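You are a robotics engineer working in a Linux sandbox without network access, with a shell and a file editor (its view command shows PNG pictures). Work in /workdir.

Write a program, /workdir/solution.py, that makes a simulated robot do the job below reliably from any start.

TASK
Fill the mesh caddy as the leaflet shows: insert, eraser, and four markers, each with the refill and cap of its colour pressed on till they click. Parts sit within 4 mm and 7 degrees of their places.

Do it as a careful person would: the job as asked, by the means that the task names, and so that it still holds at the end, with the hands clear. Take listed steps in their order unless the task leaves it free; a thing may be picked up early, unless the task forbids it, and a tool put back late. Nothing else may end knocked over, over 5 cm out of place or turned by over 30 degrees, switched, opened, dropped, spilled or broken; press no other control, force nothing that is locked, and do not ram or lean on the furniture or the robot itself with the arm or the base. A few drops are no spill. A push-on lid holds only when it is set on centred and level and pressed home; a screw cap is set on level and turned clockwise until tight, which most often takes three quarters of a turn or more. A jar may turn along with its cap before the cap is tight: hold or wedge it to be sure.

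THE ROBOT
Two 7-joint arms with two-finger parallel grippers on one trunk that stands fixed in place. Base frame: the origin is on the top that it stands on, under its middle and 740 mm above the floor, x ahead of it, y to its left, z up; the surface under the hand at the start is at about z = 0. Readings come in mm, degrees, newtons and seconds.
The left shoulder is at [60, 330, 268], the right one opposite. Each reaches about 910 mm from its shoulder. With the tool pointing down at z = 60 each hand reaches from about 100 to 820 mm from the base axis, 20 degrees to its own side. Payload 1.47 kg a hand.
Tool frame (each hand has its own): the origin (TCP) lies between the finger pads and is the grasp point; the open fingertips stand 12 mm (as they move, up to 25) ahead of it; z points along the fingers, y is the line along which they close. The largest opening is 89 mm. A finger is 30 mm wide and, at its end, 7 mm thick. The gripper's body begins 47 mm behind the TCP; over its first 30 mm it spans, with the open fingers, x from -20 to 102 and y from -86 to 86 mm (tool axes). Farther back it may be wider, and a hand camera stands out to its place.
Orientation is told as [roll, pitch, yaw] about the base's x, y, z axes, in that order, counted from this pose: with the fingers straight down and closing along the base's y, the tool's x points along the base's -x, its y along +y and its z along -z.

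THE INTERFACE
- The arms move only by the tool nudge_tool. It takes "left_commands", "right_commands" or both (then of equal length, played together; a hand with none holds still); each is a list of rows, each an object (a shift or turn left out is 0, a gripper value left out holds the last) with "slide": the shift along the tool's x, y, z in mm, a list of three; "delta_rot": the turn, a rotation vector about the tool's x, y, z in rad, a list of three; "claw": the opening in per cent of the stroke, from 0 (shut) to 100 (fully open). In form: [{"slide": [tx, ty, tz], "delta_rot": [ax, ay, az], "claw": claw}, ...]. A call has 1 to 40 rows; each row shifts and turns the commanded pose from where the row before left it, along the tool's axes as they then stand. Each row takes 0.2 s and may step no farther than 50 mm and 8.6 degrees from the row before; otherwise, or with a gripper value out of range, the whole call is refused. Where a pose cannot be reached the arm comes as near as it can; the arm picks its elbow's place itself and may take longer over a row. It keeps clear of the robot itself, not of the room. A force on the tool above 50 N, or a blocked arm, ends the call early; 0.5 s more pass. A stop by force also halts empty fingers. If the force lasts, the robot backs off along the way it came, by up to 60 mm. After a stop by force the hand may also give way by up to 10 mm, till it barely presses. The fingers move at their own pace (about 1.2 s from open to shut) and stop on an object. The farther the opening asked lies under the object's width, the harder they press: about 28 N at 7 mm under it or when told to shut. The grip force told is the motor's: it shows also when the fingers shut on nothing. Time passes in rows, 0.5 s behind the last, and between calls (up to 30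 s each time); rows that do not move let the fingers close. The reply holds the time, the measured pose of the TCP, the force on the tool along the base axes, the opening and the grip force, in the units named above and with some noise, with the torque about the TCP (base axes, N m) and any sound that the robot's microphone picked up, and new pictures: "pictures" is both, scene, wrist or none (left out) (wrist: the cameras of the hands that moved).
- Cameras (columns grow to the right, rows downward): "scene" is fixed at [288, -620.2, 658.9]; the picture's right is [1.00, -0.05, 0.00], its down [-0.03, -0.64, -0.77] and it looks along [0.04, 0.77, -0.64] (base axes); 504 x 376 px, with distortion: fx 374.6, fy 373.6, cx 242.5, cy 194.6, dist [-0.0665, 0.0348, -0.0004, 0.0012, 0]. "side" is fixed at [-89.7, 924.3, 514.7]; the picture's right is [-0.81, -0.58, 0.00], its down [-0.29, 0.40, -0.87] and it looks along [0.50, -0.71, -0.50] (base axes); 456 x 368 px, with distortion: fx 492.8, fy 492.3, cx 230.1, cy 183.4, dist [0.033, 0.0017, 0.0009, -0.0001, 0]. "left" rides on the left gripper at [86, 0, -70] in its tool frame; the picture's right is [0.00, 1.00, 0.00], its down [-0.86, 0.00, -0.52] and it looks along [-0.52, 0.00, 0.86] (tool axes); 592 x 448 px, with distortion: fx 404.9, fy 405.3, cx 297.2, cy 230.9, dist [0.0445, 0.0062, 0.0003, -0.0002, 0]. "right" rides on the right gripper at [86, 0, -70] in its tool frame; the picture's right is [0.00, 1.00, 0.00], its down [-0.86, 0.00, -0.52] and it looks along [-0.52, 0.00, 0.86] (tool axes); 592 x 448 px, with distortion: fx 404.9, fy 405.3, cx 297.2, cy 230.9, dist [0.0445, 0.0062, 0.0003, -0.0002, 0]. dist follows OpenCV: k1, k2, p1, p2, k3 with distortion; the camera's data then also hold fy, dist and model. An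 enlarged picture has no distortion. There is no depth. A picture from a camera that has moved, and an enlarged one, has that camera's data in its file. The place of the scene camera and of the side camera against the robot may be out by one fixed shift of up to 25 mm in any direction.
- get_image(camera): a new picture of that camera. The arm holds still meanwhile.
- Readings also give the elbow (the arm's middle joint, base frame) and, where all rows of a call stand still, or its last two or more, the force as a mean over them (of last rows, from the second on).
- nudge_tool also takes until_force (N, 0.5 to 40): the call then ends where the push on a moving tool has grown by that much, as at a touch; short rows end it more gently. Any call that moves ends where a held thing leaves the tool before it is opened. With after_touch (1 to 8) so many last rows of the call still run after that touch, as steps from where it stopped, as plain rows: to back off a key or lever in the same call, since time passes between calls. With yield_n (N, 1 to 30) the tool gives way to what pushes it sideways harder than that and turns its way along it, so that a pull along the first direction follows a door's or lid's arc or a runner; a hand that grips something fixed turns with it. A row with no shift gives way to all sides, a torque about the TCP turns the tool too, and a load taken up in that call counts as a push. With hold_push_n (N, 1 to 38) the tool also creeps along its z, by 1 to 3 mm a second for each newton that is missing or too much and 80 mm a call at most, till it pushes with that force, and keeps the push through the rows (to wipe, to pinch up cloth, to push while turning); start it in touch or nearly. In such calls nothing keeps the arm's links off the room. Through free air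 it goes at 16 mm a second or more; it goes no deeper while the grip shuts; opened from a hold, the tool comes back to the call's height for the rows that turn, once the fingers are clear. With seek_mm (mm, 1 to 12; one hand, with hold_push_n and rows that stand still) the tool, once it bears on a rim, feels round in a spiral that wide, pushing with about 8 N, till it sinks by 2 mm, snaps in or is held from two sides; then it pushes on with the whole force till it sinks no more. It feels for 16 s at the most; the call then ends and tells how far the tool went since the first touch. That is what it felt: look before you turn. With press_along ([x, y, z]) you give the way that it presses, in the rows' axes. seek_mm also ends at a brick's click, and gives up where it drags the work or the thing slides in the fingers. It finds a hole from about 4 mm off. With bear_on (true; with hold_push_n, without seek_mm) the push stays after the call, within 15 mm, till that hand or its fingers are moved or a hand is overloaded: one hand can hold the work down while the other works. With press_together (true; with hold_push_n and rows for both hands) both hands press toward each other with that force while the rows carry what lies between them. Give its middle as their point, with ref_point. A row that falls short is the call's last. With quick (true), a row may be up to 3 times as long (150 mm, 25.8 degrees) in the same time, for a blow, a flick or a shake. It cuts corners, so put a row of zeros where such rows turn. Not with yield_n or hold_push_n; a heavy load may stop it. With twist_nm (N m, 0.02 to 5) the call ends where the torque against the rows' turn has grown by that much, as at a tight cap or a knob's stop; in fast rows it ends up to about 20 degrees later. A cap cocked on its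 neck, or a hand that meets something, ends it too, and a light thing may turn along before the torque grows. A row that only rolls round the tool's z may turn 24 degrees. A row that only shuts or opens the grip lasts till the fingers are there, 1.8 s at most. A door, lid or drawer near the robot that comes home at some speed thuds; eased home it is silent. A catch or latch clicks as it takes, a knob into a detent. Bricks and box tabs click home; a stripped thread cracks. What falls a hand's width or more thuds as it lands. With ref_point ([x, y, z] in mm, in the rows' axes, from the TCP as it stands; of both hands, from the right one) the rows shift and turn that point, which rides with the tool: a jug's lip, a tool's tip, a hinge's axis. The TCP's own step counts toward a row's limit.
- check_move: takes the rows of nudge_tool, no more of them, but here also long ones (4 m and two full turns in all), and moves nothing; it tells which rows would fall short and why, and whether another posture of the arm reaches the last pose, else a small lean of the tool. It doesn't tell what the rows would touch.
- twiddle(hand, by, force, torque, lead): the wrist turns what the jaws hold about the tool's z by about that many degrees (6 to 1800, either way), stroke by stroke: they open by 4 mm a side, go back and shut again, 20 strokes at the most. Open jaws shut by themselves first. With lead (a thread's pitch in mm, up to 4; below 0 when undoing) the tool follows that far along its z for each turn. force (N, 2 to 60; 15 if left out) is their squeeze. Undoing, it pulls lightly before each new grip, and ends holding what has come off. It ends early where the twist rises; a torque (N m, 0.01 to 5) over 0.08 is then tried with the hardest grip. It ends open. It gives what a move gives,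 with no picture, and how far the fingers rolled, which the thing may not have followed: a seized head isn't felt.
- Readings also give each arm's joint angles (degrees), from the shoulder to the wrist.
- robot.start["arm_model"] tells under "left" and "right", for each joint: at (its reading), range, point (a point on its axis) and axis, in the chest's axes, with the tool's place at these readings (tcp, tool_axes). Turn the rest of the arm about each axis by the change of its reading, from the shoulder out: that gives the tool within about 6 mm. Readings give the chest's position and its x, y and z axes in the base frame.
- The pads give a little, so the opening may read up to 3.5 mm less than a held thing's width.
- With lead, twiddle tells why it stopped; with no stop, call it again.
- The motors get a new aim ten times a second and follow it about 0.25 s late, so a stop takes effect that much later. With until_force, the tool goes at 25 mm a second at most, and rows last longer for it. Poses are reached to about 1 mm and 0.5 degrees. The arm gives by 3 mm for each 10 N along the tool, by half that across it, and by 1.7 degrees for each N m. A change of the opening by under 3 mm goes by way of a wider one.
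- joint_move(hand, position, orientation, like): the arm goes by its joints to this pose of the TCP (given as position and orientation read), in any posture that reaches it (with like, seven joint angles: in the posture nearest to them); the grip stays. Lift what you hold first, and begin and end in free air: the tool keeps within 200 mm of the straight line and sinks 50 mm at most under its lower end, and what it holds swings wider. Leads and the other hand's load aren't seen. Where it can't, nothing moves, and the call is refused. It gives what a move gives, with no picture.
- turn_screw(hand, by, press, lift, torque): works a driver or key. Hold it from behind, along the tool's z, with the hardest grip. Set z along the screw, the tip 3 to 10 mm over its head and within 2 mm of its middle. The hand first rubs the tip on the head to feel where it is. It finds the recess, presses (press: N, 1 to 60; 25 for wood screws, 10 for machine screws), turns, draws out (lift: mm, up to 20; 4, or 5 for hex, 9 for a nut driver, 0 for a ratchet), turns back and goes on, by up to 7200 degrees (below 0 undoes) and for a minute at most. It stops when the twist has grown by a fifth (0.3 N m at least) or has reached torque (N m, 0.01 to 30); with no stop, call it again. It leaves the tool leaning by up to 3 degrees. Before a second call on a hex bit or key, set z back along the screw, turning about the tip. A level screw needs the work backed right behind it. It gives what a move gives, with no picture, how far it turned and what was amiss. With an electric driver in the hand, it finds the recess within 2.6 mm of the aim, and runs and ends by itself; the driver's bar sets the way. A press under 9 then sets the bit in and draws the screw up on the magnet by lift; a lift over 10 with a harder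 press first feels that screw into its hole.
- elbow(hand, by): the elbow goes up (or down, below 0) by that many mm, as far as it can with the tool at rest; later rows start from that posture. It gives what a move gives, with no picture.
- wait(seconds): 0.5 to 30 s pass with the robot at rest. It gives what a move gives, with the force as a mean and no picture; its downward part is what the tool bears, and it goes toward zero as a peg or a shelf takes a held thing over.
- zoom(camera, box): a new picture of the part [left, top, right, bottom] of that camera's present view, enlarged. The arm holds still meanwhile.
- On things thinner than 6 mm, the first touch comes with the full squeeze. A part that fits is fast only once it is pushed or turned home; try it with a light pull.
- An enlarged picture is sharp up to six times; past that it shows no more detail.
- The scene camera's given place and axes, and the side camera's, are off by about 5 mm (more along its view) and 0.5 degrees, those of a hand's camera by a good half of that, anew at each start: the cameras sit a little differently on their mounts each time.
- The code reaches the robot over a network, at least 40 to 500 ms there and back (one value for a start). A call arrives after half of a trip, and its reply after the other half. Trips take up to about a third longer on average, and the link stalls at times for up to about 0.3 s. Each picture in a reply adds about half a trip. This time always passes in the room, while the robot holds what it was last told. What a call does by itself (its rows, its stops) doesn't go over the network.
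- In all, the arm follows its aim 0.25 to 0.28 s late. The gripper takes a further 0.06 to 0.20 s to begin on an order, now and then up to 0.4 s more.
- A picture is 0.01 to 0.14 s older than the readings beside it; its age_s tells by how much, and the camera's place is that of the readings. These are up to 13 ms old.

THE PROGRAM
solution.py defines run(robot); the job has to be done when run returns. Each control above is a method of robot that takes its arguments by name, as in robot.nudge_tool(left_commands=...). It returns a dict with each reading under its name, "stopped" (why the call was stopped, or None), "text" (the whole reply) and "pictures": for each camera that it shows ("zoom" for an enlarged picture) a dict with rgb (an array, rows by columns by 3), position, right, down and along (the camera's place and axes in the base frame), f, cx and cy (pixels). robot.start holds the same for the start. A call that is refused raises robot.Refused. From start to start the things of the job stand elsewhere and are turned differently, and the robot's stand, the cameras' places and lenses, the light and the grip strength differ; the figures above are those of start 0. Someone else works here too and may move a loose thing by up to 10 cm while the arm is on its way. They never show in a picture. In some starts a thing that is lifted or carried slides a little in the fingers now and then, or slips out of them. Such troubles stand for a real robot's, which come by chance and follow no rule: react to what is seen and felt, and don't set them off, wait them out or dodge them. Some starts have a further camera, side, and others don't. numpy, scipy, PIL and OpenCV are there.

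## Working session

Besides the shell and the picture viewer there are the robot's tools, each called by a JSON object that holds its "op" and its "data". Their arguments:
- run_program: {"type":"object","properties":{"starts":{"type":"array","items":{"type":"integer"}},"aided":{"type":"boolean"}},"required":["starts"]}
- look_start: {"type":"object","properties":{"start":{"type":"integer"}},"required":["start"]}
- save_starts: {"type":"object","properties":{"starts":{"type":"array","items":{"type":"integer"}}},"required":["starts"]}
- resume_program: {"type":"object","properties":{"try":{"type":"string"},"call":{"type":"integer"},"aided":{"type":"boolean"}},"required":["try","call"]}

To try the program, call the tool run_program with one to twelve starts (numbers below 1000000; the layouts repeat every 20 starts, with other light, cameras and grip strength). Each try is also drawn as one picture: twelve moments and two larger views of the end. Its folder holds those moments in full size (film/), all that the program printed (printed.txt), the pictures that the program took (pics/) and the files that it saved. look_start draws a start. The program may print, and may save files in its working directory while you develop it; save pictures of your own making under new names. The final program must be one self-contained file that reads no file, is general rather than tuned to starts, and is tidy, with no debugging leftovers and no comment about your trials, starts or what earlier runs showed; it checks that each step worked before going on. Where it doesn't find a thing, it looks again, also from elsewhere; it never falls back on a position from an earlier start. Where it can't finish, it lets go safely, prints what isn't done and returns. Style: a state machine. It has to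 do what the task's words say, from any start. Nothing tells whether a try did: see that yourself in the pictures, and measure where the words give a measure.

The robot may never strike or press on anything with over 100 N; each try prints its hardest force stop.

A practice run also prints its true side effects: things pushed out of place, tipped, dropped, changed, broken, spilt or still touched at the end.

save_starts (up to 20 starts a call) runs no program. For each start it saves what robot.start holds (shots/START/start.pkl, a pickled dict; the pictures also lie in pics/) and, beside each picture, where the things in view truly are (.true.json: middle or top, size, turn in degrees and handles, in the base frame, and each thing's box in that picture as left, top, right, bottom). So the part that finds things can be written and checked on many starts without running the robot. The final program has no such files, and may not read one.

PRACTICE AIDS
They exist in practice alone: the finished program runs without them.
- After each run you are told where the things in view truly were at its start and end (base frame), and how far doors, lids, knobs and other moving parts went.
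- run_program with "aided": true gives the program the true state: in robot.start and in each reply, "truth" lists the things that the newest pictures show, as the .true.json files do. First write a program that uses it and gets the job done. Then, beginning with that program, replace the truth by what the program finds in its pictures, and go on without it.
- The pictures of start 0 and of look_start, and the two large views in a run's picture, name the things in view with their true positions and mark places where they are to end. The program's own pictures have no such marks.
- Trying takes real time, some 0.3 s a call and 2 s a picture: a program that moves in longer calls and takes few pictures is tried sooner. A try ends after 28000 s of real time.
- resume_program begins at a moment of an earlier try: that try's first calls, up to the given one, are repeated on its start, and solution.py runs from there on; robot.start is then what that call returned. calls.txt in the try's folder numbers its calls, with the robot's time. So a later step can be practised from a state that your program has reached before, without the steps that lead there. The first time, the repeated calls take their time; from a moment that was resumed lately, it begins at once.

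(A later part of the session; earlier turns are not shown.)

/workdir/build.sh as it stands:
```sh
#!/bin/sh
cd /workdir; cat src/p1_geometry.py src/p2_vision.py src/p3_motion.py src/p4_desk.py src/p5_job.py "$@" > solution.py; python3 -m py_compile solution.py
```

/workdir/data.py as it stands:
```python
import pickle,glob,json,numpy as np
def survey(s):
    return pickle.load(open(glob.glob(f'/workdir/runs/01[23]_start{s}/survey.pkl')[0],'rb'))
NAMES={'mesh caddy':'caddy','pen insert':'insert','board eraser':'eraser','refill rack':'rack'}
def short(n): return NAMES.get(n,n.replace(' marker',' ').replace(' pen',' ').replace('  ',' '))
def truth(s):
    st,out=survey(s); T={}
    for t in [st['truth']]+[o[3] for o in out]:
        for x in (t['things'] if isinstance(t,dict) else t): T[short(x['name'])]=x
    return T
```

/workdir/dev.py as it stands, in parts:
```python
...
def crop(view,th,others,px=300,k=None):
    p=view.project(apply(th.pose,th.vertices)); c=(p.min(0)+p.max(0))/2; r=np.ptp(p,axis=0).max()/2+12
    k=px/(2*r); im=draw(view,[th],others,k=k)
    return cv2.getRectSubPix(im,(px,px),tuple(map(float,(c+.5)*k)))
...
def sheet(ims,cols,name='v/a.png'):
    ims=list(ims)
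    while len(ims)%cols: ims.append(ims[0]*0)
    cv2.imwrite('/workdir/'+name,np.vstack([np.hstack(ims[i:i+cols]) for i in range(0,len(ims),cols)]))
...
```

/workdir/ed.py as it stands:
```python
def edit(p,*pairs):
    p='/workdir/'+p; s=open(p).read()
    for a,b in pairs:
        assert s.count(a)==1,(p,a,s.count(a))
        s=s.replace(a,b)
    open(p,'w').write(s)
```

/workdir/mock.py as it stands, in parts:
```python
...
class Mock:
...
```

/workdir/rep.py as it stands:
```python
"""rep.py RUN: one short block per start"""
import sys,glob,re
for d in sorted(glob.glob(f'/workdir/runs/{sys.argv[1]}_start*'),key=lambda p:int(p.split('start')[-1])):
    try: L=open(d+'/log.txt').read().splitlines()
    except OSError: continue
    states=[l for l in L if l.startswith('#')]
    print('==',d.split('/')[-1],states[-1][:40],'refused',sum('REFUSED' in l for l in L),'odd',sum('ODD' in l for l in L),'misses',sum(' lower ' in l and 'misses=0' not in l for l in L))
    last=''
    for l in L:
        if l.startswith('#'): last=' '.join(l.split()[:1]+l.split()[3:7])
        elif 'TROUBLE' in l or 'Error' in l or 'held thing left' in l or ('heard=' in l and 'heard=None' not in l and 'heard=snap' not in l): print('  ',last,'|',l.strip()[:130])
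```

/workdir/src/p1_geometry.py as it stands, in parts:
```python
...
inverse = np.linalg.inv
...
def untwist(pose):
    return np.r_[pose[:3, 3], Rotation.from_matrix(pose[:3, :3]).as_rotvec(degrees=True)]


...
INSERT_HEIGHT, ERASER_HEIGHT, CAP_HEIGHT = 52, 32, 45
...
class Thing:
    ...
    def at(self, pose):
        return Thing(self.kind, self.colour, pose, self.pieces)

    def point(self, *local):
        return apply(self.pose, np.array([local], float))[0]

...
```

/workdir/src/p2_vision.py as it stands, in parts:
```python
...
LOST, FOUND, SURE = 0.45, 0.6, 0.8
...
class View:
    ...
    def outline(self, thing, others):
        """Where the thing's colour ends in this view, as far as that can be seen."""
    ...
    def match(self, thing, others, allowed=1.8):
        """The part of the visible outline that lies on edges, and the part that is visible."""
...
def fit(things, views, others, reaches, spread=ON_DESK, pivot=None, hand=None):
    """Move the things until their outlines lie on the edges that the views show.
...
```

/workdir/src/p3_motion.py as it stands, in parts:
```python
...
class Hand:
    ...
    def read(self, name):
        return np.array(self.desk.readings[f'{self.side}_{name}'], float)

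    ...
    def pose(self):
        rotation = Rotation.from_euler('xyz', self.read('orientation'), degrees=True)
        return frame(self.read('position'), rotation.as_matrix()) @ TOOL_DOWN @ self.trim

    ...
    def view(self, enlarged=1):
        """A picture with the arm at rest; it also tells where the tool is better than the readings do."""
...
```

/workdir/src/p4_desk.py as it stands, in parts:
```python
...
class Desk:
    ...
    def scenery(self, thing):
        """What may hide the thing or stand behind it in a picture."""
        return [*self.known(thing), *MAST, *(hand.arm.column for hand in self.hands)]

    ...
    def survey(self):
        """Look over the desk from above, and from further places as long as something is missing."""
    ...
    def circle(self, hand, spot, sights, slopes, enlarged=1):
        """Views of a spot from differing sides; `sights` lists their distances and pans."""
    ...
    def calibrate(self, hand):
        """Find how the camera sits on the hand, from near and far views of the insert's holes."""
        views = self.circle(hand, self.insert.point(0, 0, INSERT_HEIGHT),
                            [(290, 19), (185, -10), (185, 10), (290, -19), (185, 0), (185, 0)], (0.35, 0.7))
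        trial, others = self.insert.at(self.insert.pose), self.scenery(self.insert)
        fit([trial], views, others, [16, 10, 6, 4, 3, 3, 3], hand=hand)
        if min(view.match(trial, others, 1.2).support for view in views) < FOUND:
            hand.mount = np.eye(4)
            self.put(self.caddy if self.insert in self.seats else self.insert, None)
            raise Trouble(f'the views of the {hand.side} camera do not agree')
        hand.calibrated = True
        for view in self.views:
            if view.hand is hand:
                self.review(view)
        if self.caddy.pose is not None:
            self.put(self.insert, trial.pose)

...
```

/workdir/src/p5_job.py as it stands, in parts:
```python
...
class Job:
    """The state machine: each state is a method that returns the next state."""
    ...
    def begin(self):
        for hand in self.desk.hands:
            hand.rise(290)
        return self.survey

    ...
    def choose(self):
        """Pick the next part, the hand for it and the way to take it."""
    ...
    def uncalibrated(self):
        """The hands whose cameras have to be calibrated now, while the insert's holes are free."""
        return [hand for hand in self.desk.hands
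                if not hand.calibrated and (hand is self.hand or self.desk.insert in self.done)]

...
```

```bash
cd /workdir && cat dev.py && cat > t7.py <<'EOF'
import sys; sys.argv=['x']
src=open('/workdir/mock.py').read().split("if __name__=='__main__':")[0]
exec(src)
m=Mock(2); job=Job(m); d=job.desk
job.begin(); job.survey(); job.choose()
hand=job.hand
views=d.circle(hand,d.insert.point(0,0,INSERT_HEIGHT),[(290, 19), (185, -10), (185, 10), (290, -19), (185, 0), (185, 0)], (0.35, 0.7))
others=d.scenery(d.insert)
T=m.d.insert
print('start err',untwist(inverse(T.pose)@d.insert.pose).round(2))
print('true',[round(v.match(T,others,1.2).support,2) for v in views])
trial=d.insert.at(d.insert.pose)
for r in ([16,10,6,4,3,3,3],[3,3,3],[6,4,3,3],[3,3,3,3]):
    fit([trial],views,others,r,hand=hand)
    print(r,untwist(hand.mount).round(2),untwist(inverse(T.pose)@trial.pose).round(2),[round(v.match(trial,others,1.2).support,2) for v in views])
for v in views: print(untwist(inverse(v.tool)@v.tool).round(2), v.tool[:3,3].round(), v.pose[:3,2].round(2))
EOF
OMP_NUM_THREADS=1 python3 t7.py
```

```text
import sys,time,pickle; sys.path.insert(0,'/workdir')
from data import *
import cv2
for _f in ('p1_geometry','p2_vision','p3_motion','p4_desk','p5_job'): exec(compile(open(f'/workdir/src/{_f}.py').read(),f'/workdir/src/{_f}.py','exec'))
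class FH:
    def __init__(s,side): s.side=side; s.mount=np.eye(4); s.opening=88.8; s.calibrated=False; s.load=None
def load_views(s):
    st,out=survey(s); H={k:FH(k) for k in ('left','right')}
    return [View(o[2],H[o[0]]) for o in out],H,st
def true_thing(n,t):
    kind=n.split()[-1]; col={'caddy':'black','insert':'black','eraser':'yellow','rack':'white','leaflet':'white'}.get(kind,n.split()[0])
    th=Thing(kind,col); c=np.array(t['centre'])
    if kind=='leaflet':
        th.pose=frame([c[0],c[1],0])@turn(Z,t['yaw'])@frame([0,-96.5,6])@turn(X,LT); return th
    R=turn(Z,t['yaw'])@turn(X,t['tilt'])
    th.pose=frame(c)@R@frame(-th.middle); return th
def draw(view,things,others=(),k=2):
    im=cv2.resize(np.clip(view.rgb[...,::-1]*140,0,255).astype(np.uint8),None,fx=k,fy=k,interpolation=cv2.INTER_CUBIC)
    al=[t for t in list(things)+list(others) if t.pose is not None]
    for t in things:
        if t.pose is None: continue
        o=view.outline(t,[x for x in al if x is not t])
        if len(o.points)==0: continue
        px=view.project(apply(t.pose,o.points)); e,f=view.edges(t,o,3)
        for p,q,ff in zip(px,e,f):
            ok=ff and np.linalg.norm(p-q)<1.5
            cv2.circle(im,tuple(((p+.5)*k*16-8).astype(int)),12,(0,255,0) if ok else (0,0,255),-1,cv2.LINE_AA,4)
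    for pc in view.fingers.pieces:
        h=cv2.convexHull((view.project(apply(view.fingers.pose,pc.vertices))*k).astype(np.int32)); cv2.polylines(im,[h],True,(255,255,0),1)
    return im
COLS=[Thing('column',pose=frame([60,y,0]),pieces=[drum(66,[(0,0),(15,0)]),drum(48,[(15,0),(268,0)])]) for y in (330,-330)]
LT=60
def crop(view,th,others,px=300,k=None):
    p=view.project(apply(th.pose,th.vertices)); c=(p.min(0)+p.max(0))/2; r=np.ptp(p,axis=0).max()/2+12
    k=px/(2*r); im=draw(view,[th],others,k=k)
    return cv2.getRectSubPix(im,(px,px),tuple(map(float,(c+.5)*k)))
import glob
KIND=lambda n:(n.split()[-1],{'caddy':'black','insert':'black','eraser':'yellow','rack':'white','leaflet':'white'}.get(n,n.split()[0]))
def logged(run):
    """views of a logged run: dict n -> View with .things (belief), .true, .rec"""
    out={}
    for r in pickle.load(open(glob.glob(f'/workdir/runs/{run}/views.pkl')[0],'rb')):
        h=FH(r['side']); h.mount=r['mount']; h.opening=r['opening']; h.calibrated=not np.allclose(h.mount,np.eye(4))
        if r['load']: h.load=Thing(*KIND(r['load'])); h.hold=r['hold']
        P=r['reported']; rgb=cv2.imdecode(r['png'],1)
        v=View(dict(position=P[:3,3],right=P[:3,0],down=P[:3,1],along=P[:3,2],f=r['focal'],cx=r['centre'][0],cy=r['centre'][1],rgb=rgb),h)
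        v.rgb=rgb.astype(np.float32)/120; v.rec=r
        v.things={n:Thing(*KIND(n),p) for n,p in r['things'].items()}
        v.true={n:true_thing(n,t) for n,t in r['truth'].items() if 'box' not in n}
        out[r['n']]=v
    return out
def sheet(ims,cols,name='v/a.png'):
    ims=list(ims)
    while len(ims)%cols: ims.append(ims[0]*0)
    cv2.imwrite('/workdir/'+name,np.vstack([np.hstack(ims[i:i+cols]) for i in range(0,len(ims),cols)]))
exec(open('/workdir/src/x_snap.py').read())
class FR:
    class Refused(Exception): pass
def snap_job(run,call,state=None):
    start,snaps,_=pickle.load(open(glob.glob(f'/workdir/runs/{run}/snaps.pkl')[0],'rb'))
    snap=[s for s in snaps if s['call']==call and state in (None,s['state'])][0]
    r=FR(); r.start={**start,**snap['readings']}; job=Job(r); _restore(job,snap); return job
start err [-4.0000e-02 -2.0000e-02  0.0000e+00 -0.0000e+00 -0.0000e+00 -1.7991e+02]
true [np.float64(1.0), np.float64(1.0), np.float64(1.0), np.float64(1.0), np.float64(1.0), np.float64(1.0)]
[16, 10, 6, 4, 3, 3, 3] [ 0.01  0.04 -0.    0.01 -0.    0.  ] [ 1.0e-02  1.0e-02  0.0e+00 -0.0e+00  0.0e+00 -1.8e+02] [np.float64(1.0), np.float64(1.0), np.float64(1.0), np.float64(1.0), np.float64(1.0), np.float64(1.0)]
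[3, 3, 3] [ 0.01  0.04 -0.    0.01 -0.    0.  ] [ 1.0e-02  1.0e-02  0.0e+00  0.0e+00 -0.0e+00  1.8e+02] [np.float64(1.0), np.float64(1.0), np.float64(1.0), np.float64(1.0), np.float64(1.0), np.float64(1.0)]
[6, 4, 3, 3] [ 0.01  0.04 -0.    0.01 -0.    0.  ] [ 1.0e-02  1.0e-02  0.0e+00  0.0e+00 -0.0e+00  1.8e+02] [np.float64(1.0), np.float64(1.0), np.float64(1.0), np.float64(1.0), np.float64(1.0), np.float64(1.0)]
[3, 3, 3, 3] [ 0.01  0.04 -0.    0.01 -0.    0.  ] [ 1.0e-02  1.0e-02  0.0e+00 -0.0e+00  0.0e+00 -1.8e+02] [np.float64(1.0), np.float64(1.0), np.float64(1.0), np.float64(1.0), np.float64(1.0), np.float64(1.0)]
[-0.  0.  0.  0. -0. -0.] [ 386. -358.  224.] [-0.31  0.47 -0.82]
[ 0. -0.  0. -0.  0. -0.] [ 411. -255.  141.] [-0.17 -0.56 -0.81]
[-0.  0.  0.  0. -0.  0.] [ 433. -223.  131.] [ 0.44 -0.24 -0.86]
[ 0.  0. -0.  0.  0. -0.] [ 465. -165.  215.] [-0.46 -0.09 -0.88]
[ 0. -0.  0. -0. -0. -0.] [ 456. -295.  133.] [-0.    0.57 -0.82]
[ 0. -0.  0. -0. -0.  0.] [ 439. -332.  116.] [-0.    0.33 -0.94]
```

```bash
cd /workdir && cat > t7.py <<'EOF'
import sys; sys.argv=['x']
src=open('/workdir/mock.py').read().split("if __name__=='__main__':")[0]
exec(src)
m=Mock(2); job=Job(m); d=job.desk
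st=job.begin
while not (st==job.calibrate and d.insert in job.done): st=st()
hand=job.uncalibrated()[0]; print(hand.side)
views=d.circle(hand,d.insert.point(0,0,INSERT_HEIGHT),[(290, 19), (185, -10), (185, 10), (290, -19), (185, 0), (185, 0)], (0.35, 0.7))
others=d.scenery(d.insert)
T=m.d.insert
print('start err',untwist(inverse(T.pose)@d.insert.pose).round(2))
print('true',[round(float(v.match(T,others,1.2).support),2) for v in views])
trial=d.insert.at(d.insert.pose)
for r in ([16,10,6,4,3,3,3],[3,3,3],[6,4,3,3],[3,3,3,3]):
    fit([trial],views,others,r,hand=hand)
    print(r,untwist(hand.mount).round(2),untwist(inverse(T.pose)@trial.pose).round(2),[round(float(v.match(trial,others,1.2).support),2) for v in views])
for v in views: print(v.tool[:3,3].round(), v.pose[:3,2].round(2), v.outline(trial,others).share)
sheet([crop(v,trial,others,400) for v in views],3)
EOF
OMP_NUM_THREADS=1 python3 t7.py
```

```text
left
start err [ 0.04 -0.07  0.7  -0.    0.   -0.01]
true [1.0, 1.0, 1.0, 1.0, 1.0, 1.0]
[16, 10, 6, 4, 3, 3, 3] [-0.04  0.76 -0.19  0.14 -0.01 -0.15] [-0.1  -0.08  0.7  -0.   -0.    0.13] [0.99, 0.98, 0.99, 1.0, 0.99, 0.51]
[3, 3, 3] [-0.04  0.76 -0.19  0.14 -0.01 -0.15] [-0.1  -0.08  0.7  -0.   -0.    0.13] [0.99, 0.98, 0.99, 1.0, 0.99, 0.51]
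[6, 4, 3, 3] [-0.03  0.76 -0.19  0.14 -0.01 -0.15] [-0.1  -0.08  0.69 -0.   -0.    0.13] [0.99, 0.98, 0.99, 1.0, 0.99, 0.52]
[3, 3, 3, 3] [-0.03  0.76 -0.19  0.13 -0.01 -0.15] [-0.1  -0.08  0.69 -0.   -0.    0.13] [0.99, 0.98, 0.99, 1.0, 0.99, 0.52]
[ 383. -114.  228.] [-0.47 -0.31 -0.82] 1.0
[323. -92. 141.] [ 0.17  0.53 -0.83] 1.0
[299. -43. 144.] [ 0.51 -0.27 -0.82] 0.98
[236. -68. 244.] [ 0.38  0.48 -0.79] 1.0
[337. -73. 135.] [-0.41 -0.4  -0.82] 1.0
[364. -45. 107.] [-0.57 -0.   -0.82] 1.0
```

```bash
cd /workdir && python3 - <<'EOF'
from ed import edit
edit('src/p4_desk.py',("""        if min(view.match(trial, others, 1.2).support for view in views) < FOUND:
""","""        if min(view.match(trial, others, 2.5).support for view in views) < FOUND:
"""))
EOF
(OMP_NUM_THREADS=1 python3 mock.py 2 carry:eraser:movecaddy align:red-barrel:movecaddy > v/m1.txt 2>&1 &  OMP_NUM_THREADS=1 python3 mock.py 1 > v/m2.txt 2>&1; wait); cat v/m1.txt v/m2.txt
```

```text
   survey  0s
   measure insert 15s
 EVENT ['align', 'red barrel', 'movecaddy'] red barrel
Setback: the caddy is not where it was.
   survey red barrel 37s
   measure blue barrel 45s
   measure eraser 99s
 EVENT ['carry', 'eraser', 'movecaddy'] eraser
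Setback: the caddy is not where it was.
   survey eraser 107s
   put_down eraser 109s
   measure eraser 110s
The caddy is filled.
['2', 'carry:eraser:movecaddy', 'align:red-barrel:movecaddy'] 117s 546 calls; not seated: []
   survey  0s
   measure insert 16s
   put_down green barrel 44s
   measure eraser 94s
The caddy is filled.
['1'] 101s 481 calls; not seated: []
```

```bash
cd /workdir && ./build.sh src/x_snap.py src/x_log.py
```

```text
(no output)
```

{"op": "run_program", "data": {"starts": [1,2,3,10,13,14,15,16,17,18,19], "aided": true}}

```text
start 1: the program ran to its end; ended at 1230 s after 814 calls; force stops 0; side effects: none; picture: runs/022_start1/film.png
truly, at the start (base frame, mm): mesh caddy middle [361.0, -16.0, 22.0], turned 44.0 degrees; pen insert middle [375.0, -240.0, 26.0], turned 77.0 degrees; board eraser middle [171.0, 399.0, 16.0], turned -180.0 degrees; black marker barrel middle [265.0, 211.0, 10.0], turned 101.0 degrees; red marker barrel middle [324.0, 338.0, 10.0], turned 113.0 degrees; blue marker barrel middle [208.0, 139.0, 10.0], turned 89.0 degrees; green marker barrel middle [398.0, 188.0, 10.0], turned 88.0 degrees; black refill middle [259.0, -274.0, 51.0], turned -82.0 degrees; black pen cap middle [193.0, -274.0, 23.0], turned -93.0 degrees; red refill middle [247.0, -191.0, 51.0], turned -82.0 degrees; red pen cap middle [77.0, -197.0, 23.0], turned 76.0 degrees; blue refill middle [265.0, -315.0, 51.0], turned -82.0 degrees; blue pen cap middle [171.0, 13.0, 23.0], turned 94.0 degrees; green refill middle [253.0, -232.0, 51.0], turned -82.0 degrees; green pen cap middle [389.0, -444.0, 23.0], turned -116.0 degrees; index card box middle [585.0, -440.0, 45.0], turned -95.0 degrees
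truly, at the end (base frame, mm): mesh caddy middle [360.0, -16.0, 22.0], turned 44.0 degrees; pen insert middle [335.0, 7.0, 30.0], turned 44.0 degrees; board eraser middle [188.0, 394.0, 16.0], turned 177.0 degrees; black marker barrel middle [296.0, -31.0, 52.0], turned -151.0 degrees; red marker barrel middle [321.0, -6.0, 52.0], turned -134.0 degrees; blue marker barrel middle [350.0, 19.0, 52.0], turned -121.0 degrees; green marker barrel middle [374.0, 45.0, 52.0], turned -111.0 degrees; black refill middle [296.0, -31.0, 80.0], turned -50.0 degrees; black pen cap middle [296.0, -31.0, 112.0], turned 84.0 degrees; red pen cap middle [321.0, -6.0, 112.0], turned 59.0 degrees; blue refill middle [350.0, 19.0, 80.0], turned -31.0 degrees; blue pen cap middle [350.0, 19.0, 112.0], turned 78.0 degrees; green pen cap middle [374.0, 45.0, 112.0], turned -30.0 degrees
Setback: the right hand was held up.
Setback: the insert is not in the caddy.
Setback: the left hand was held up.
Setback: the eraser is not in the caddy.
Setback: there is too little room to seat the eraser as it is held.
Setback: the left hand met something on its way down.
Setback: the left arm finds no way to the work.
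Setback: the left arm finds no way to the work.
Setback: the left hand met something on its way down.
Setback: the left arm finds no way to the work.
Setback: the left arm finds no way to the work.
Not done: eraser.

start 2: the program ran to its end; ended at 1175 s after 765 calls; force stops 0; side effects: none; picture: runs/022_start2/film.png
truly, at the start (base frame, mm): mesh caddy middle [327.0, -63.0, 22.0], turned 105.0 degrees; pen insert middle [429.0, -271.0, 26.0], turned -86.0 degrees; board eraser middle [452.0, 212.0, 16.0], turned 138.0 degrees; black marker barrel middle [285.0, 154.0, 10.0], turned 89.0 degrees; red marker barrel middle [336.0, 327.0, 10.0], turned 112.0 degrees; blue marker barrel middle [280.0, 94.0, 10.0], turned 110.0 degrees; green marker barrel middle [297.0, 244.0, 10.0], turned 102.0 degrees; black refill middle [341.0, -279.0, 51.0], turned -84.0 degrees; black pen cap middle [172.0, -325.0, 11.0], turned 74.0 degrees; red refill middle [332.0, -195.0, 51.0], turned -84.0 degrees; red pen cap middle [426.0, -455.0, 23.0], turned -133.0 degrees; blue refill middle [345.0, -320.0, 51.0], turned -84.0 degrees; blue pen cap middle [201.0, -261.0, 23.0], turned 118.0 degrees; green refill middle [337.0, -237.0, 51.0], turned -84.0 degrees; green pen cap middle [135.0, -88.0, 23.0], turned -128.0 degrees; refill rack middle [339.0, -258.0, 18.0], turned -84.0 degrees
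truly, at the end (base frame, mm): mesh caddy middle [327.0, -63.0, 22.0], turned 105.0 degrees; pen insert middle [294.0, -73.0, 30.0], turned -75.0 degrees; board eraser middle [355.0, -56.0, 20.0], turned 104.0 degrees; black marker barrel middle [309.0, -125.0, 52.0], turned -135.0 degrees; red marker barrel middle [298.0, -91.0, 52.0], turned -94.0 degrees; blue marker barrel middle [289.0, -55.0, 52.0], turned -104.0 degrees; green marker barrel middle [280.0, -21.0, 52.0], turned -107.0 degrees; black refill middle [309.0, -125.0, 80.0], turned -42.0 degrees; black pen cap middle [309.0, -125.0, 112.0], turned 149.0 degrees; red refill middle [298.0, -91.0, 80.0], turned -61.0 degrees; red pen cap middle [298.0, -91.0, 112.0], turned -131.0 degrees; blue refill middle [289.0, -55.0, 80.0], turned -74.0 degrees; blue pen cap middle [289.0, -55.0, 112.0], turned 16.0 degrees; green refill middle [280.0, -21.0, 80.0], turned -78.0 degrees; green pen cap middle [280.0, -21.0, 112.0], turned -175.0 degrees
Setback: the right arm finds no way to the work.
Setback: the eraser is not where it was.
The caddy is filled.

start 3: the program ran to its end; ended at 1116 s after 721 calls; force stops 0; side effects: none; picture: runs/022_start3/film.png
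truly, at the start (base frame, mm): mesh caddy middle [351.0, -39.0, 22.0], turned 89.0 degrees; pen insert middle [492.0, -247.0, 26.0], turned -91.0 degrees; board eraser middle [468.0, 170.0, 16.0], turned 68.0 degrees; black marker barrel middle [352.0, 218.0, 10.0], turned 83.0 degrees; red marker barrel middle [320.0, 345.0, 10.0], turned 81.0 degrees; blue marker barrel middle [268.0, 95.0, 10.0], turned 113.0 degrees; green marker barrel middle [222.0, 212.0, 10.0], turned 68.0 degrees; black refill middle [348.0, -300.0, 51.0], turned -95.0 degrees; black pen cap middle [171.0, -387.0, 23.0], turned -178.0 degrees; red refill middle [355.0, -216.0, 51.0], turned -95.0 degrees; red pen cap middle [183.0, 4.0, 23.0], turned 138.0 degrees; blue refill middle [345.0, -342.0, 51.0], turned -95.0 degrees; blue pen cap middle [220.0, -280.0, 23.0], turned -97.0 degrees; green refill middle [352.0, -258.0, 51.0], turned -95.0 degrees; green pen cap middle [248.0, -106.0, 23.0], turned -172.0 degrees; refill rack middle [350.0, -279.0, 18.0], turned -95.0 degrees
truly, at the end (base frame, mm): mesh caddy middle [352.0, -39.0, 22.0], turned 89.0 degrees; pen insert middle [320.0, -39.0, 30.0], turned 89.0 degrees; board eraser middle [380.0, -38.0, 20.0], turned 89.0 degrees; black marker barrel middle [318.0, -94.0, 52.0], turned -135.0 degrees; red marker barrel middle [319.0, -56.0, 52.0], turned -105.0 degrees; blue marker barrel middle [319.0, -22.0, 52.0], turned -106.0 degrees; green marker barrel middle [322.0, 14.0, 52.0], turned -61.0 degrees; black refill middle [318.0, -94.0, 80.0], turned -83.0 degrees; black pen cap middle [318.0, -94.0, 112.0], turned 135.0 degrees; red refill middle [319.0, -56.0, 80.0], turned -66.0 degrees; red pen cap middle [319.0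, -56.0, 112.0], turned 166.0 degrees; blue refill middle [319.0, -22.0, 80.0], turned -89.0 degrees; blue pen cap middle [319.0, -22.0, 112.0], turned -23.0 degrees; green refill middle [322.0, 14.0, 80.0], turned -91.0 degrees; green pen cap middle [322.0, 14.0, 112.0], turned 142.0 degrees
Setback: the insert is not where it was.
The caddy is filled.

start 10: the program ran to its end; ended at 1302 s after 693 calls; force stops 0; side effects: none; picture: runs/022_start10/film.png
truly, at the start (base frame, mm): mesh caddy middle [381.0, -21.0, 22.0], turned 108.0 degrees; pen insert middle [454.0, -236.0, 26.0], turned 91.0 degrees; board eraser middle [443.0, 256.0, 16.0], turned 108.0 degrees; black marker barrel middle [307.0, 213.0, 10.0], turned 73.0 degrees; red marker barrel middle [251.0, 339.0, 10.0], turned 72.0 degrees; blue marker barrel middle [189.0, 20.0, 10.0], turned 100.0 degrees; green marker barrel middle [335.0, 274.0, 10.0], turned 93.0 degrees; black refill middle [366.0, -316.0, 51.0], turned -84.0 degrees; black pen cap middle [210.0, -371.0, 23.0], turned -168.0 degrees; red refill middle [357.0, -232.0, 51.0], turned -84.0 degrees; red pen cap middle [142.0, -72.0, 23.0], turned -95.0 degrees; blue refill middle [371.0, -358.0, 51.0], turned -84.0 degrees; blue pen cap middle [252.0, 159.0, 23.0], turned -6.0 degrees; green refill middle [362.0, -274.0, 51.0], turned -84.0 degrees; green pen cap middle [223.0, -121.0, 23.0], turned -170.0 degrees; board magnet box middle [635.0, 420.0, 30.0], turned -83.0 degrees
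truly, at the end (base frame, mm): mesh caddy middle [381.0, -21.0, 22.0], turned 109.0 degrees; pen insert middle [349.0, -32.0, 30.0], turned 108.0 degrees; board eraser middle [408.0, -10.0, 20.0], turned 108.0 degrees; black marker barrel middle [366.0, -84.0, 52.0], turned 63.0 degrees; red marker barrel middle [354.0, -48.0, 52.0], turned -88.0 degrees; blue marker barrel middle [342.0, -16.0, 52.0], turned -87.0 degrees; green marker barrel middle [331.0, 18.0, 52.0], turned -102.0 degrees; black refill middle [366.0, -84.0, 80.0], turned -41.0 degrees; black pen cap middle [366.0, -84.0, 112.0], turned -176.0 degrees; red refill middle [354.0, -48.0, 80.0], turned -54.0 degrees; red pen cap middle [354.0, -48.0, 112.0], turned -179.0 degrees; blue refill middle [342.0, -16.0, 80.0], turned -72.0 degrees; blue pen cap middle [342.0, -16.0, 112.0], turned 10.0 degrees; green refill middle [331.0, 18.0, 80.0], turned -72.0 degrees; green pen cap middle [331.0, 18.0, 112.0], turned -134.0 degrees
Setback: the black cap is not where it was.
The caddy is filled.

start 13: the program ran to its end; ended at 1298 s after 734 calls; force stops 0; side effects: none; picture: runs/022_start13/film.png
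truly, at the start (base frame, mm): mesh caddy middle [248.0, -62.0, 22.0], turned 144.0 degrees; pen insert middle [383.0, -311.0, 26.0], turned 104.0 degrees; board eraser middle [413.0, 256.0, 16.0], turned 135.0 degrees; black marker barrel middle [174.0, 153.0, 10.0], turned 87.0 degrees; red marker barrel middle [394.0, 138.0, 10.0], turned 58.0 degrees; blue marker barrel middle [273.0, 63.0, 10.0], turned 90.0 degrees; green marker barrel middle [178.0, 233.0, 10.0], turned 106.0 degrees; black refill middle [210.0, -333.0, 51.0], turned -75.0 degrees; black pen cap middle [342.0, -473.0, 23.0], turned 67.0 degrees; red refill middle [189.0, -251.0, 51.0], turned -75.0 degrees; red pen cap middle [85.0, 17.0, 23.0], turned -155.0 degrees; blue refill middle [221.0, -373.0, 51.0], turned -75.0 degrees; blue pen cap middle [437.0, -111.0, 23.0], turned -59.0 degrees; green refill middle [199.0, -292.0, 51.0], turned -75.0 degrees; green pen cap middle [430.0, -188.0, 23.0], turned -21.0 degrees; leaflet middle [586.0, -78.0, 133.0], turned -95.0 degrees
truly, at the end (base frame, mm): mesh caddy middle [249.0, -62.0, 22.0], turned 144.0 degrees; pen insert middle [230.0, -90.0, 30.0], turned 144.0 degrees; board eraser middle [265.0, -39.0, 20.0], turned 144.0 degrees; black marker barrel middle [274.0, -123.0, 52.0], turned -143.0 degrees; red marker barrel middle [244.0, -100.0, 52.0], turned -50.0 degrees; blue marker barrel middle [217.0, -80.0, 52.0], turned -51.0 degrees; green marker barrel middle [186.0, -59.0, 52.0], turned -95.0 degrees; black refill middle [274.0, -123.0, 80.0], turned -114.0 degrees; black pen cap middle [274.0, -123.0, 112.0], turned 10.0 degrees; red refill middle [244.0, -100.0, 80.0], turned -126.0 degrees; red pen cap middle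 [244.0, -100.0, 112.0], turned 153.0 degrees; blue refill middle [217.0, -80.0, 80.0], turned -96.0 degrees; blue pen cap middle [217.0, -80.0, 112.0], turned -30.0 degrees; green refill middle [186.0, -59.0, 80.0], turned -26.0 degrees; green pen cap middle [186.0, -59.0, 112.0], turned 31.0 degrees
The caddy is filled.

start 14: the program ran to its end; ended at 1160 s after 715 calls; force stops 0; side effects: none; picture: runs/022_start14/film.png
truly, at the start (base frame, mm): mesh caddy middle [363.0, 37.0, 22.0], turned 106.0 degrees; pen insert middle [371.0, -191.0, 26.0], turned 9.0 degrees; board eraser middle [424.0, 380.0, 16.0], turned -123.0 degrees; black marker barrel middle [400.0, 180.0, 10.0], turned 99.0 degrees; red marker barrel middle [235.0, 404.0, 10.0], turned 87.0 degrees; blue marker barrel middle [270.0, 250.0, 10.0], turned 73.0 degrees; green marker barrel middle [300.0, 321.0, 10.0], turned 107.0 degrees; black refill middle [219.0, -89.0, 51.0], turned -87.0 degrees; black pen cap middle [230.0, -373.0, 23.0], turned 159.0 degrees; red refill middle [214.0, -5.0, 51.0], turned -87.0 degrees; red pen cap middle [271.0, 173.0, 23.0], turned 4.0 degrees; blue refill middle [221.0, -130.0, 51.0], turned -87.0 degrees; blue pen cap middle [256.0, -306.0, 23.0], turned 42.0 degrees; green refill middle [217.0, -47.0, 51.0], turned -87.0 degrees; green pen cap middle [75.0, -167.0, 23.0], turned -69.0 degrees; refill rack middle [218.0, -68.0, 18.0], turned -87.0 degrees
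truly, at the end (base frame, mm): mesh caddy middle [363.0, 37.0, 22.0], turned 106.0 degrees; pen insert middle [331.0, 29.0, 30.0], turned 105.0 degrees; board eraser middle [390.0, 46.0, 20.0], turned -74.0 degrees; black marker barrel middle [344.0, -24.0, 52.0], turned -119.0 degrees; red marker barrel middle [335.0, 10.0, 52.0], turned -90.0 degrees; blue marker barrel middle [326.0, 45.0, 52.0], turned -73.0 degrees; green marker barrel middle [317.0, 82.0, 52.0], turned -103.0 degrees; black refill middle [344.0, -24.0, 80.0], turned -89.0 degrees; black pen cap middle [344.0, -24.0, 112.0], turned 128.0 degrees; red refill middle [335.0, 10.0, 80.0], turned -101.0 degrees; red pen cap middle [335.0, 10.0, 112.0], turned -55.0 degrees; blue refill middle [326.0, 45.0, 80.0], turned -73.0 degrees; blue pen cap middle [326.0, 45.0, 112.0], turned -49.0 degrees; green refill middle [317.0, 82.0, 80.0], turned -73.0 degrees; green pen cap middle [317.0, 82.0, 112.0], turned -8.0 degrees
Setback: the black cap is not where it was.
The caddy is filled.

start 15: the program ran to its end; ended at 1115 s after 649 calls; force stops 0; side effects: none; picture: runs/022_start15/film.png
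truly, at the start (base frame, mm): mesh caddy middle [325.0, -1.0, 22.0], turned 147.0 degrees; pen insert middle [407.0, -220.0, 26.0], turned 77.0 degrees; board eraser middle [288.0, 428.0, 16.0], turned 153.0 degrees; black marker barrel middle [461.0, 255.0, 10.0], turned 135.0 degrees; red marker barrel middle [332.0, 336.0, 10.0], turned 72.0 degrees; blue marker barrel middle [346.0, 171.0, 10.0], turned 112.0 degrees; green marker barrel middle [225.0, 167.0, 10.0], turned 94.0 degrees; black refill middle [288.0, -271.0, 51.0], turned -97.0 degrees; black pen cap middle [545.0, -305.0, 23.0], turned -5.0 degrees; red refill middle [298.0, -187.0, 51.0], turned -97.0 degrees; red pen cap middle [99.0, -87.0, 23.0], turned -162.0 degrees; blue refill middle [283.0, -312.0, 51.0], turned -97.0 degrees; blue pen cap middle [477.0, -213.0, 23.0], turned -88.0 degrees; green refill middle [293.0, -229.0, 51.0], turned -97.0 degrees; green pen cap middle [154.0, -237.0, 23.0], turned 32.0 degrees; refill rack middle [290.0, -250.0, 18.0], turned -97.0 degrees
truly, at the end (base frame, mm): mesh caddy middle [325.0, -1.0, 22.0], turned 147.0 degrees; pen insert middle [308.0, -28.0, 30.0], turned 148.0 degrees; board eraser middle [338.0, 22.0, 20.0], turned 148.0 degrees; black marker barrel middle [353.0, -57.0, 52.0], turned -137.0 degrees; red marker barrel middle [323.0, -37.0, 52.0], turned 27.0 degrees; blue marker barrel middle [292.0, -18.0, 52.0], turned 42.0 degrees; green marker barrel middle [262.0, -1.0, 52.0], turned -16.0 degrees; black refill middle [353.0, -57.0, 80.0], turned -32.0 degrees; black pen cap middle [353.0, -57.0, 112.0], turned -20.0 degrees; red refill middle [323.0, -37.0, 80.0], turned -40.0 degrees; red pen cap middle [323.0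, -37.0, 112.0], turned -163.0 degrees; blue refill middle [292.0, -18.0, 80.0], turned 41.0 degrees; blue pen cap middle [292.0, -18.0, 112.0], turned -73.0 degrees; green refill middle [262.0, -1.0, 80.0], turned 12.0 degrees; green pen cap middle [262.0, -1.0, 112.0], turned 134.0 degrees
The caddy is filled.

start 16: the program ran to its end; ended at 1106 s after 732 calls; force stops 0; side effects: none; picture: runs/022_start16/film.png
truly, at the start (base frame, mm): mesh caddy middle [151.0, -139.0, 22.0], turned -147.0 degrees; pen insert middle [387.0, -363.0, 26.0], turned -73.0 degrees; board eraser middle [383.0, -189.0, 16.0], turned 143.0 degrees; black marker barrel middle [308.0, 61.0, 10.0], turned 106.0 degrees; red marker barrel middle [330.0, 195.0, 10.0], turned 84.0 degrees; blue marker barrel middle [348.0, -27.0, 10.0], turned 84.0 degrees; green marker barrel middle [165.0, 16.0, 10.0], turned 94.0 degrees; black refill middle [255.0, -385.0, 51.0], turned -75.0 degrees; black pen cap middle [66.0, -442.0, 23.0], turned -73.0 degrees; red refill middle [233.0, -304.0, 51.0], turned -75.0 degrees; red pen cap middle [330.0, -98.0, 23.0], turned 139.0 degrees; blue refill middle [266.0, -426.0, 51.0], turned -75.0 degrees; blue pen cap middle [174.0, -362.0, 23.0], turned 27.0 degrees; green refill middle [244.0, -345.0, 51.0], turned -75.0 degrees; green pen cap middle [446.0, -542.0, 23.0], turned -62.0 degrees; leaflet middle [584.0, -187.0, 133.0], turned -93.0 degrees
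truly, at the end (base frame, mm): mesh caddy middle [151.0, -139.0, 22.0], turned -147.0 degrees; pen insert middle [167.0, -166.0, 30.0], turned 33.0 degrees; board eraser middle [135.0, -114.0, 20.0], turned -147.0 degrees; black marker barrel middle [213.0, -136.0, 52.0], turned -162.0 degrees; red marker barrel middle [181.0, -157.0, 52.0], turned -162.0 degrees; blue marker barrel middle [152.0, -175.0, 52.0], turned -102.0 degrees; green marker barrel middle [122.0, -196.0, 52.0], turned 180.0 degrees; black refill middle [213.0, -136.0, 80.0], turned 18.0 degrees; black pen cap middle [213.0, -136.0, 112.0], turned 51.0 degrees; red refill middle [181.0, -157.0, 80.0], turned -72.0 degrees; red pen cap middle [181.0, -157.0, 112.0], turned 126.0 degrees; blue refill middle [152.0, -175.0, 80.0], turned -11.0 degrees; blue pen cap middle [152.0, -175.0, 112.0], turned 79.0 degrees; green refill middle [122.0, -196.0, 80.0], turned -35.0 degrees; green pen cap middle [122.0, -196.0, 112.0], turned 76.0 degrees
The caddy is filled.

start 17: the program ran to its end; ended at 1072 s after 672 calls; force stops 0; side effects: none; picture: runs/022_start17/film.png
truly, at the start (base frame, mm): mesh caddy middle [378.0, 35.0, 22.0], turned -86.0 degrees; pen insert middle [233.0, -284.0, 26.0], turned -37.0 degrees; board eraser middle [203.0, 166.0, 16.0], turned -111.0 degrees; black marker barrel middle [437.0, 222.0, 10.0], turned 133.0 degrees; red marker barrel middle [311.0, 366.0, 10.0], turned 62.0 degrees; blue marker barrel middle [312.0, 157.0, 10.0], turned 90.0 degrees; green marker barrel middle [314.0, 231.0, 10.0], turned 83.0 degrees; black refill middle [378.0, -278.0, 51.0], turned -71.0 degrees; black pen cap middle [478.0, -69.0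, 23.0], turned 62.0 degrees; red refill middle [351.0, -198.0, 51.0], turned -71.0 degrees; red pen cap middle [202.0, -179.0, 23.0], turned -40.0 degrees; blue refill middle [392.0, -318.0, 51.0], turned -71.0 degrees; blue pen cap middle [261.0, -26.0, 23.0], turned -12.0 degrees; green refill middle [365.0, -238.0, 51.0], turned -71.0 degrees; green pen cap middle [372.0, -93.0, 23.0], turned -24.0 degrees; leaflet middle [644.0, 55.0, 133.0], turned -89.0 degrees
truly, at the end (base frame, mm): mesh caddy middle [377.0, 35.0, 22.0], turned -86.0 degrees; pen insert middle [409.0, 36.0, 30.0], turned 95.0 degrees; board eraser middle [349.0, 33.0, 20.0], turned -86.0 degrees; black marker barrel middle [404.0, 88.0, 52.0], turned -101.0 degrees; red marker barrel middle [406.0, 52.0, 52.0], turned -100.0 degrees; blue marker barrel middle [410.0, 17.0, 52.0], turned -100.0 degrees; green marker barrel middle [413.0, -17.0, 52.0], turned 64.0 degrees; black refill middle [404.0, 88.0, 80.0], turned -86.0 degrees; black pen cap middle [404.0, 88.0, 112.0], turned 66.0 degrees; red refill middle [406.0, 52.0, 80.0], turned -82.0 degrees; red pen cap middle [406.0, 52.0, 112.0], turned -171.0 degrees; blue refill middle [410.0, 17.0, 80.0], turned -25.0 degrees; blue pen cap middle [410.0, 17.0, 112.0], turned -112.0 degrees; green refill middle [413.0, -17.0, 80.0], turned -41.0 degrees; green pen cap middle [413.0, -17.0, 112.0], turned -21.0 degrees
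Setback: the blue cap is not where it was.
The caddy is filled.

start 18: the program ran to its end; ended at 1141 s after 750 calls; force stops 0; side effects: none; picture: runs/022_start18/film.png
truly, at the start (base frame, mm): mesh caddy middle [390.0, 5.0, 22.0], turned -92.0 degrees; pen insert middle [464.0, -257.0, 26.0], turned -97.0 degrees; board eraser middle [449.0, 336.0, 16.0], turned -93.0 degrees; black marker barrel middle [305.0, 218.0, 10.0], turned 104.0 degrees; red marker barrel middle [291.0, 333.0, 10.0], turned 103.0 degrees; blue marker barrel middle [425.0, 165.0, 10.0], turned 66.0 degrees; green marker barrel middle [260.0, 278.0, 10.0], turned 89.0 degrees; black refill middle [328.0, -235.0, 51.0], turned -74.0 degrees; black pen cap middle [213.0, -370.0, 23.0], turned -52.0 degrees; red refill middle [304.0, -154.0, 51.0], turned -74.0 degrees; red pen cap middle [267.0, 20.0, 23.0], turned 73.0 degrees; blue refill middle [340.0, -275.0, 51.0], turned -74.0 degrees; blue pen cap middle [217.0, 29.0, 23.0], turned 170.0 degrees; green refill middle [316.0, -195.0, 51.0], turned -74.0 degrees; green pen cap middle [418.0, -122.0, 23.0], turned 174.0 degrees; leaflet middle [636.0, -46.0, 133.0], turned -89.0 degrees
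truly, at the end (base frame, mm): mesh caddy middle [390.0, 5.0, 22.0], turned -92.0 degrees; pen insert middle [421.0, 3.0, 30.0], turned -91.0 degrees; board eraser middle [362.0, 6.0, 20.0], turned 89.0 degrees; black marker barrel middle [423.0, 56.0, 52.0], turned -107.0 degrees; red marker barrel middle [420.0, 19.0, 52.0], turned -106.0 degrees; blue marker barrel middle [420.0, -15.0, 52.0], turned -46.0 degrees; green marker barrel middle [420.0, -50.0, 52.0], turned 29.0 degrees; black refill middle [423.0, 56.0, 80.0], turned -92.0 degrees; black pen cap middle [423.0, 56.0, 112.0], turned 66.0 degrees; red refill middle [420.0, 19.0, 80.0], turned -90.0 degrees; red pen cap middle [420.0, 19.0, 112.0], turned -80.0 degrees; blue refill middle [420.0, -15.0, 80.0], turned -46.0 degrees; blue pen cap middle [420.0, -15.0, 112.0], turned 63.0 degrees; green refill middle [420.0, -50.0, 80.0], turned -62.0 degrees; green pen cap middle [420.0, -50.0, 112.0], turned 141.0 degrees
The caddy is filled.

start 19: the program ran to its end; ended at 1336 s after 683 calls; force stops 0; side effects: none; picture: runs/022_start19/film.png
truly, at the start (base frame, mm): mesh caddy middle [340.0, 25.0, 22.0], turned 33.0 degrees; pen insert middle [470.0, -328.0, 26.0], turned -57.0 degrees; board eraser middle [479.0, 427.0, 16.0], turned -107.0 degrees; black marker barrel middle [367.0, 252.0, 10.0], turned 97.0 degrees; red marker barrel middle [337.0, 419.0, 10.0], turned 78.0 degrees; blue marker barrel middle [268.0, 185.0, 10.0], turned 93.0 degrees; green marker barrel middle [283.0, 324.0, 10.0], turned 86.0 degrees; black refill middle [343.0, -261.0, 51.0], turned -99.0 degrees; black pen cap middle [178.0, -31.0, 23.0], turned 135.0 degrees; red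 refill middle [356.0, -178.0, 51.0], turned -99.0 degrees; red pen cap middle [79.0, -188.0, 23.0], turned 135.0 degrees; blue refill middle [336.0, -302.0, 51.0], turned -99.0 degrees; blue pen cap middle [267.0, -261.0, 23.0], turned 73.0 degrees; green refill middle [349.0, -219.0, 51.0], turned -99.0 degrees; green pen cap middle [259.0, -132.0, 23.0], turned 170.0 degrees; refill rack middle [346.0, -240.0, 18.0], turned -99.0 degrees
truly, at the end (base frame, mm): mesh caddy middle [341.0, 25.0, 22.0], turned 33.0 degrees; pen insert middle [323.0, 51.0, 30.0], turned 34.0 degrees; board eraser middle [355.0, 1.0, 20.0], turned -147.0 degrees; black marker barrel middle [279.0, 21.0, 52.0], turned 125.0 degrees; red marker barrel middle [309.0, 41.0, 52.0], turned 77.0 degrees; blue marker barrel middle [338.0, 61.0, 52.0], turned 79.0 degrees; green marker barrel middle [367.0, 81.0, 52.0], turned 156.0 degrees; black refill middle [279.0, 21.0, 80.0], turned -56.0 degrees; black pen cap middle [279.0, 21.0, 112.0], turned 110.0 degrees; red refill middle [309.0, 41.0, 80.0], turned -68.0 degrees; red pen cap middle [309.0, 41.0, 112.0], turned 126.0 degrees; blue refill middle [338.0, 61.0, 80.0], turned 34.0 degrees; blue pen cap middle [338.0, 61.0, 112.0], turned 93.0 degrees; green refill middle [367.0, 81.0, 80.0], turned -144.0 degrees; green pen cap middle [367.0, 81.0, 112.0], turned 161.0 degrees
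The caddy is filled.
```

```bash
cd /workdir && python3 rep.py 022
```

```text
== 022_start1 #806 t=1219.1 r=976 put_down eraser left refused 0 odd 11 misses 1
   #76 lift insert right w=46.1 | #78 nudge_tool t=120.4 stopped=stopped in row 4 (right hand): the held thing left the tool; the commanded pose is now the measured
   #76 lift insert right w=46.1 | TROUBLE the right hand was held up
   #78 revisit insert right w=0.2 | TROUBLE the insert is not in the caddy
   #729 lift eraser left w=50.0 | #730 nudge_tool t=1099.7 stopped=stopped in row 6 (left hand): the held thing left the tool; the commanded pose is now the measure
   #729 lift eraser left w=50.0 | TROUBLE the left hand was held up
   #730 revisit eraser left w=0.2 | TROUBLE the eraser is not in the caddy
   #794 carry eraser left w=50.3 | TROUBLE there is too little room to seat the eraser as it is held
   #798 put_down eraser left w=49.9 | TROUBLE the left hand met something on its way down
   #802 carry eraser left w=49.9 | TROUBLE the left arm finds no way to the work
   #802 carry eraser left w=49.9 | TROUBLE the left arm finds no way to the work
   #802 put_down eraser left w=49.9 | TROUBLE the left hand met something on its way down
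   #806 carry eraser left w=49.9 | TROUBLE the left arm finds no way to the work
   #806 carry eraser left w=49.9 | TROUBLE the left arm finds no way to the work
   #806 put_down eraser left w=49.9 | TROUBLE the left hand met something on its way down
== 022_start2 #750 t=1168.3 r=946 finish eraser left w refused 12 odd 12 misses 0
   #598 approach black cap right | TROUBLE the right arm finds no way to the work
   #669 approach eraser left w=88.3 | TROUBLE the eraser is not where it was
== 022_start3 #718 t=1109.5 r=899 finish eraser left w refused 0 odd 7 misses 2
   #61 approach insert right w=88.8 | TROUBLE the insert is not where it was
== 022_start10 #690 t=1293.8 r=981 finish eraser left w refused 0 odd 9 misses 0
   #579 approach black cap right | TROUBLE the black cap is not where it was
== 022_start13 #731 t=1289.9 r=1014 finish eraser left  refused 0 odd 9 misses 0
== 022_start14 #712 t=1153.2 r=930 finish eraser left w refused 0 odd 11 misses 3
   #585 approach black cap right | TROUBLE the black cap is not where it was
== 022_start15 #647 t=1109.4 r=886 finish eraser left w refused 0 odd 7 misses 0
== 022_start16 #727 t=1100.1 r=924 finish eraser right  refused 3 odd 6 misses 0
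== 022_start17 #669 t=1065.7 r=872 finish eraser left w refused 0 odd 9 misses 1
   #504 approach blue cap right | TROUBLE the blue cap is not where it was
== 022_start18 #748 t=1135.2 r=921 finish eraser left w refused 0 odd 11 misses 7
== 022_start19 #681 t=1330.4 r=990 finish eraser left w refused 0 odd 11 misses 0
```

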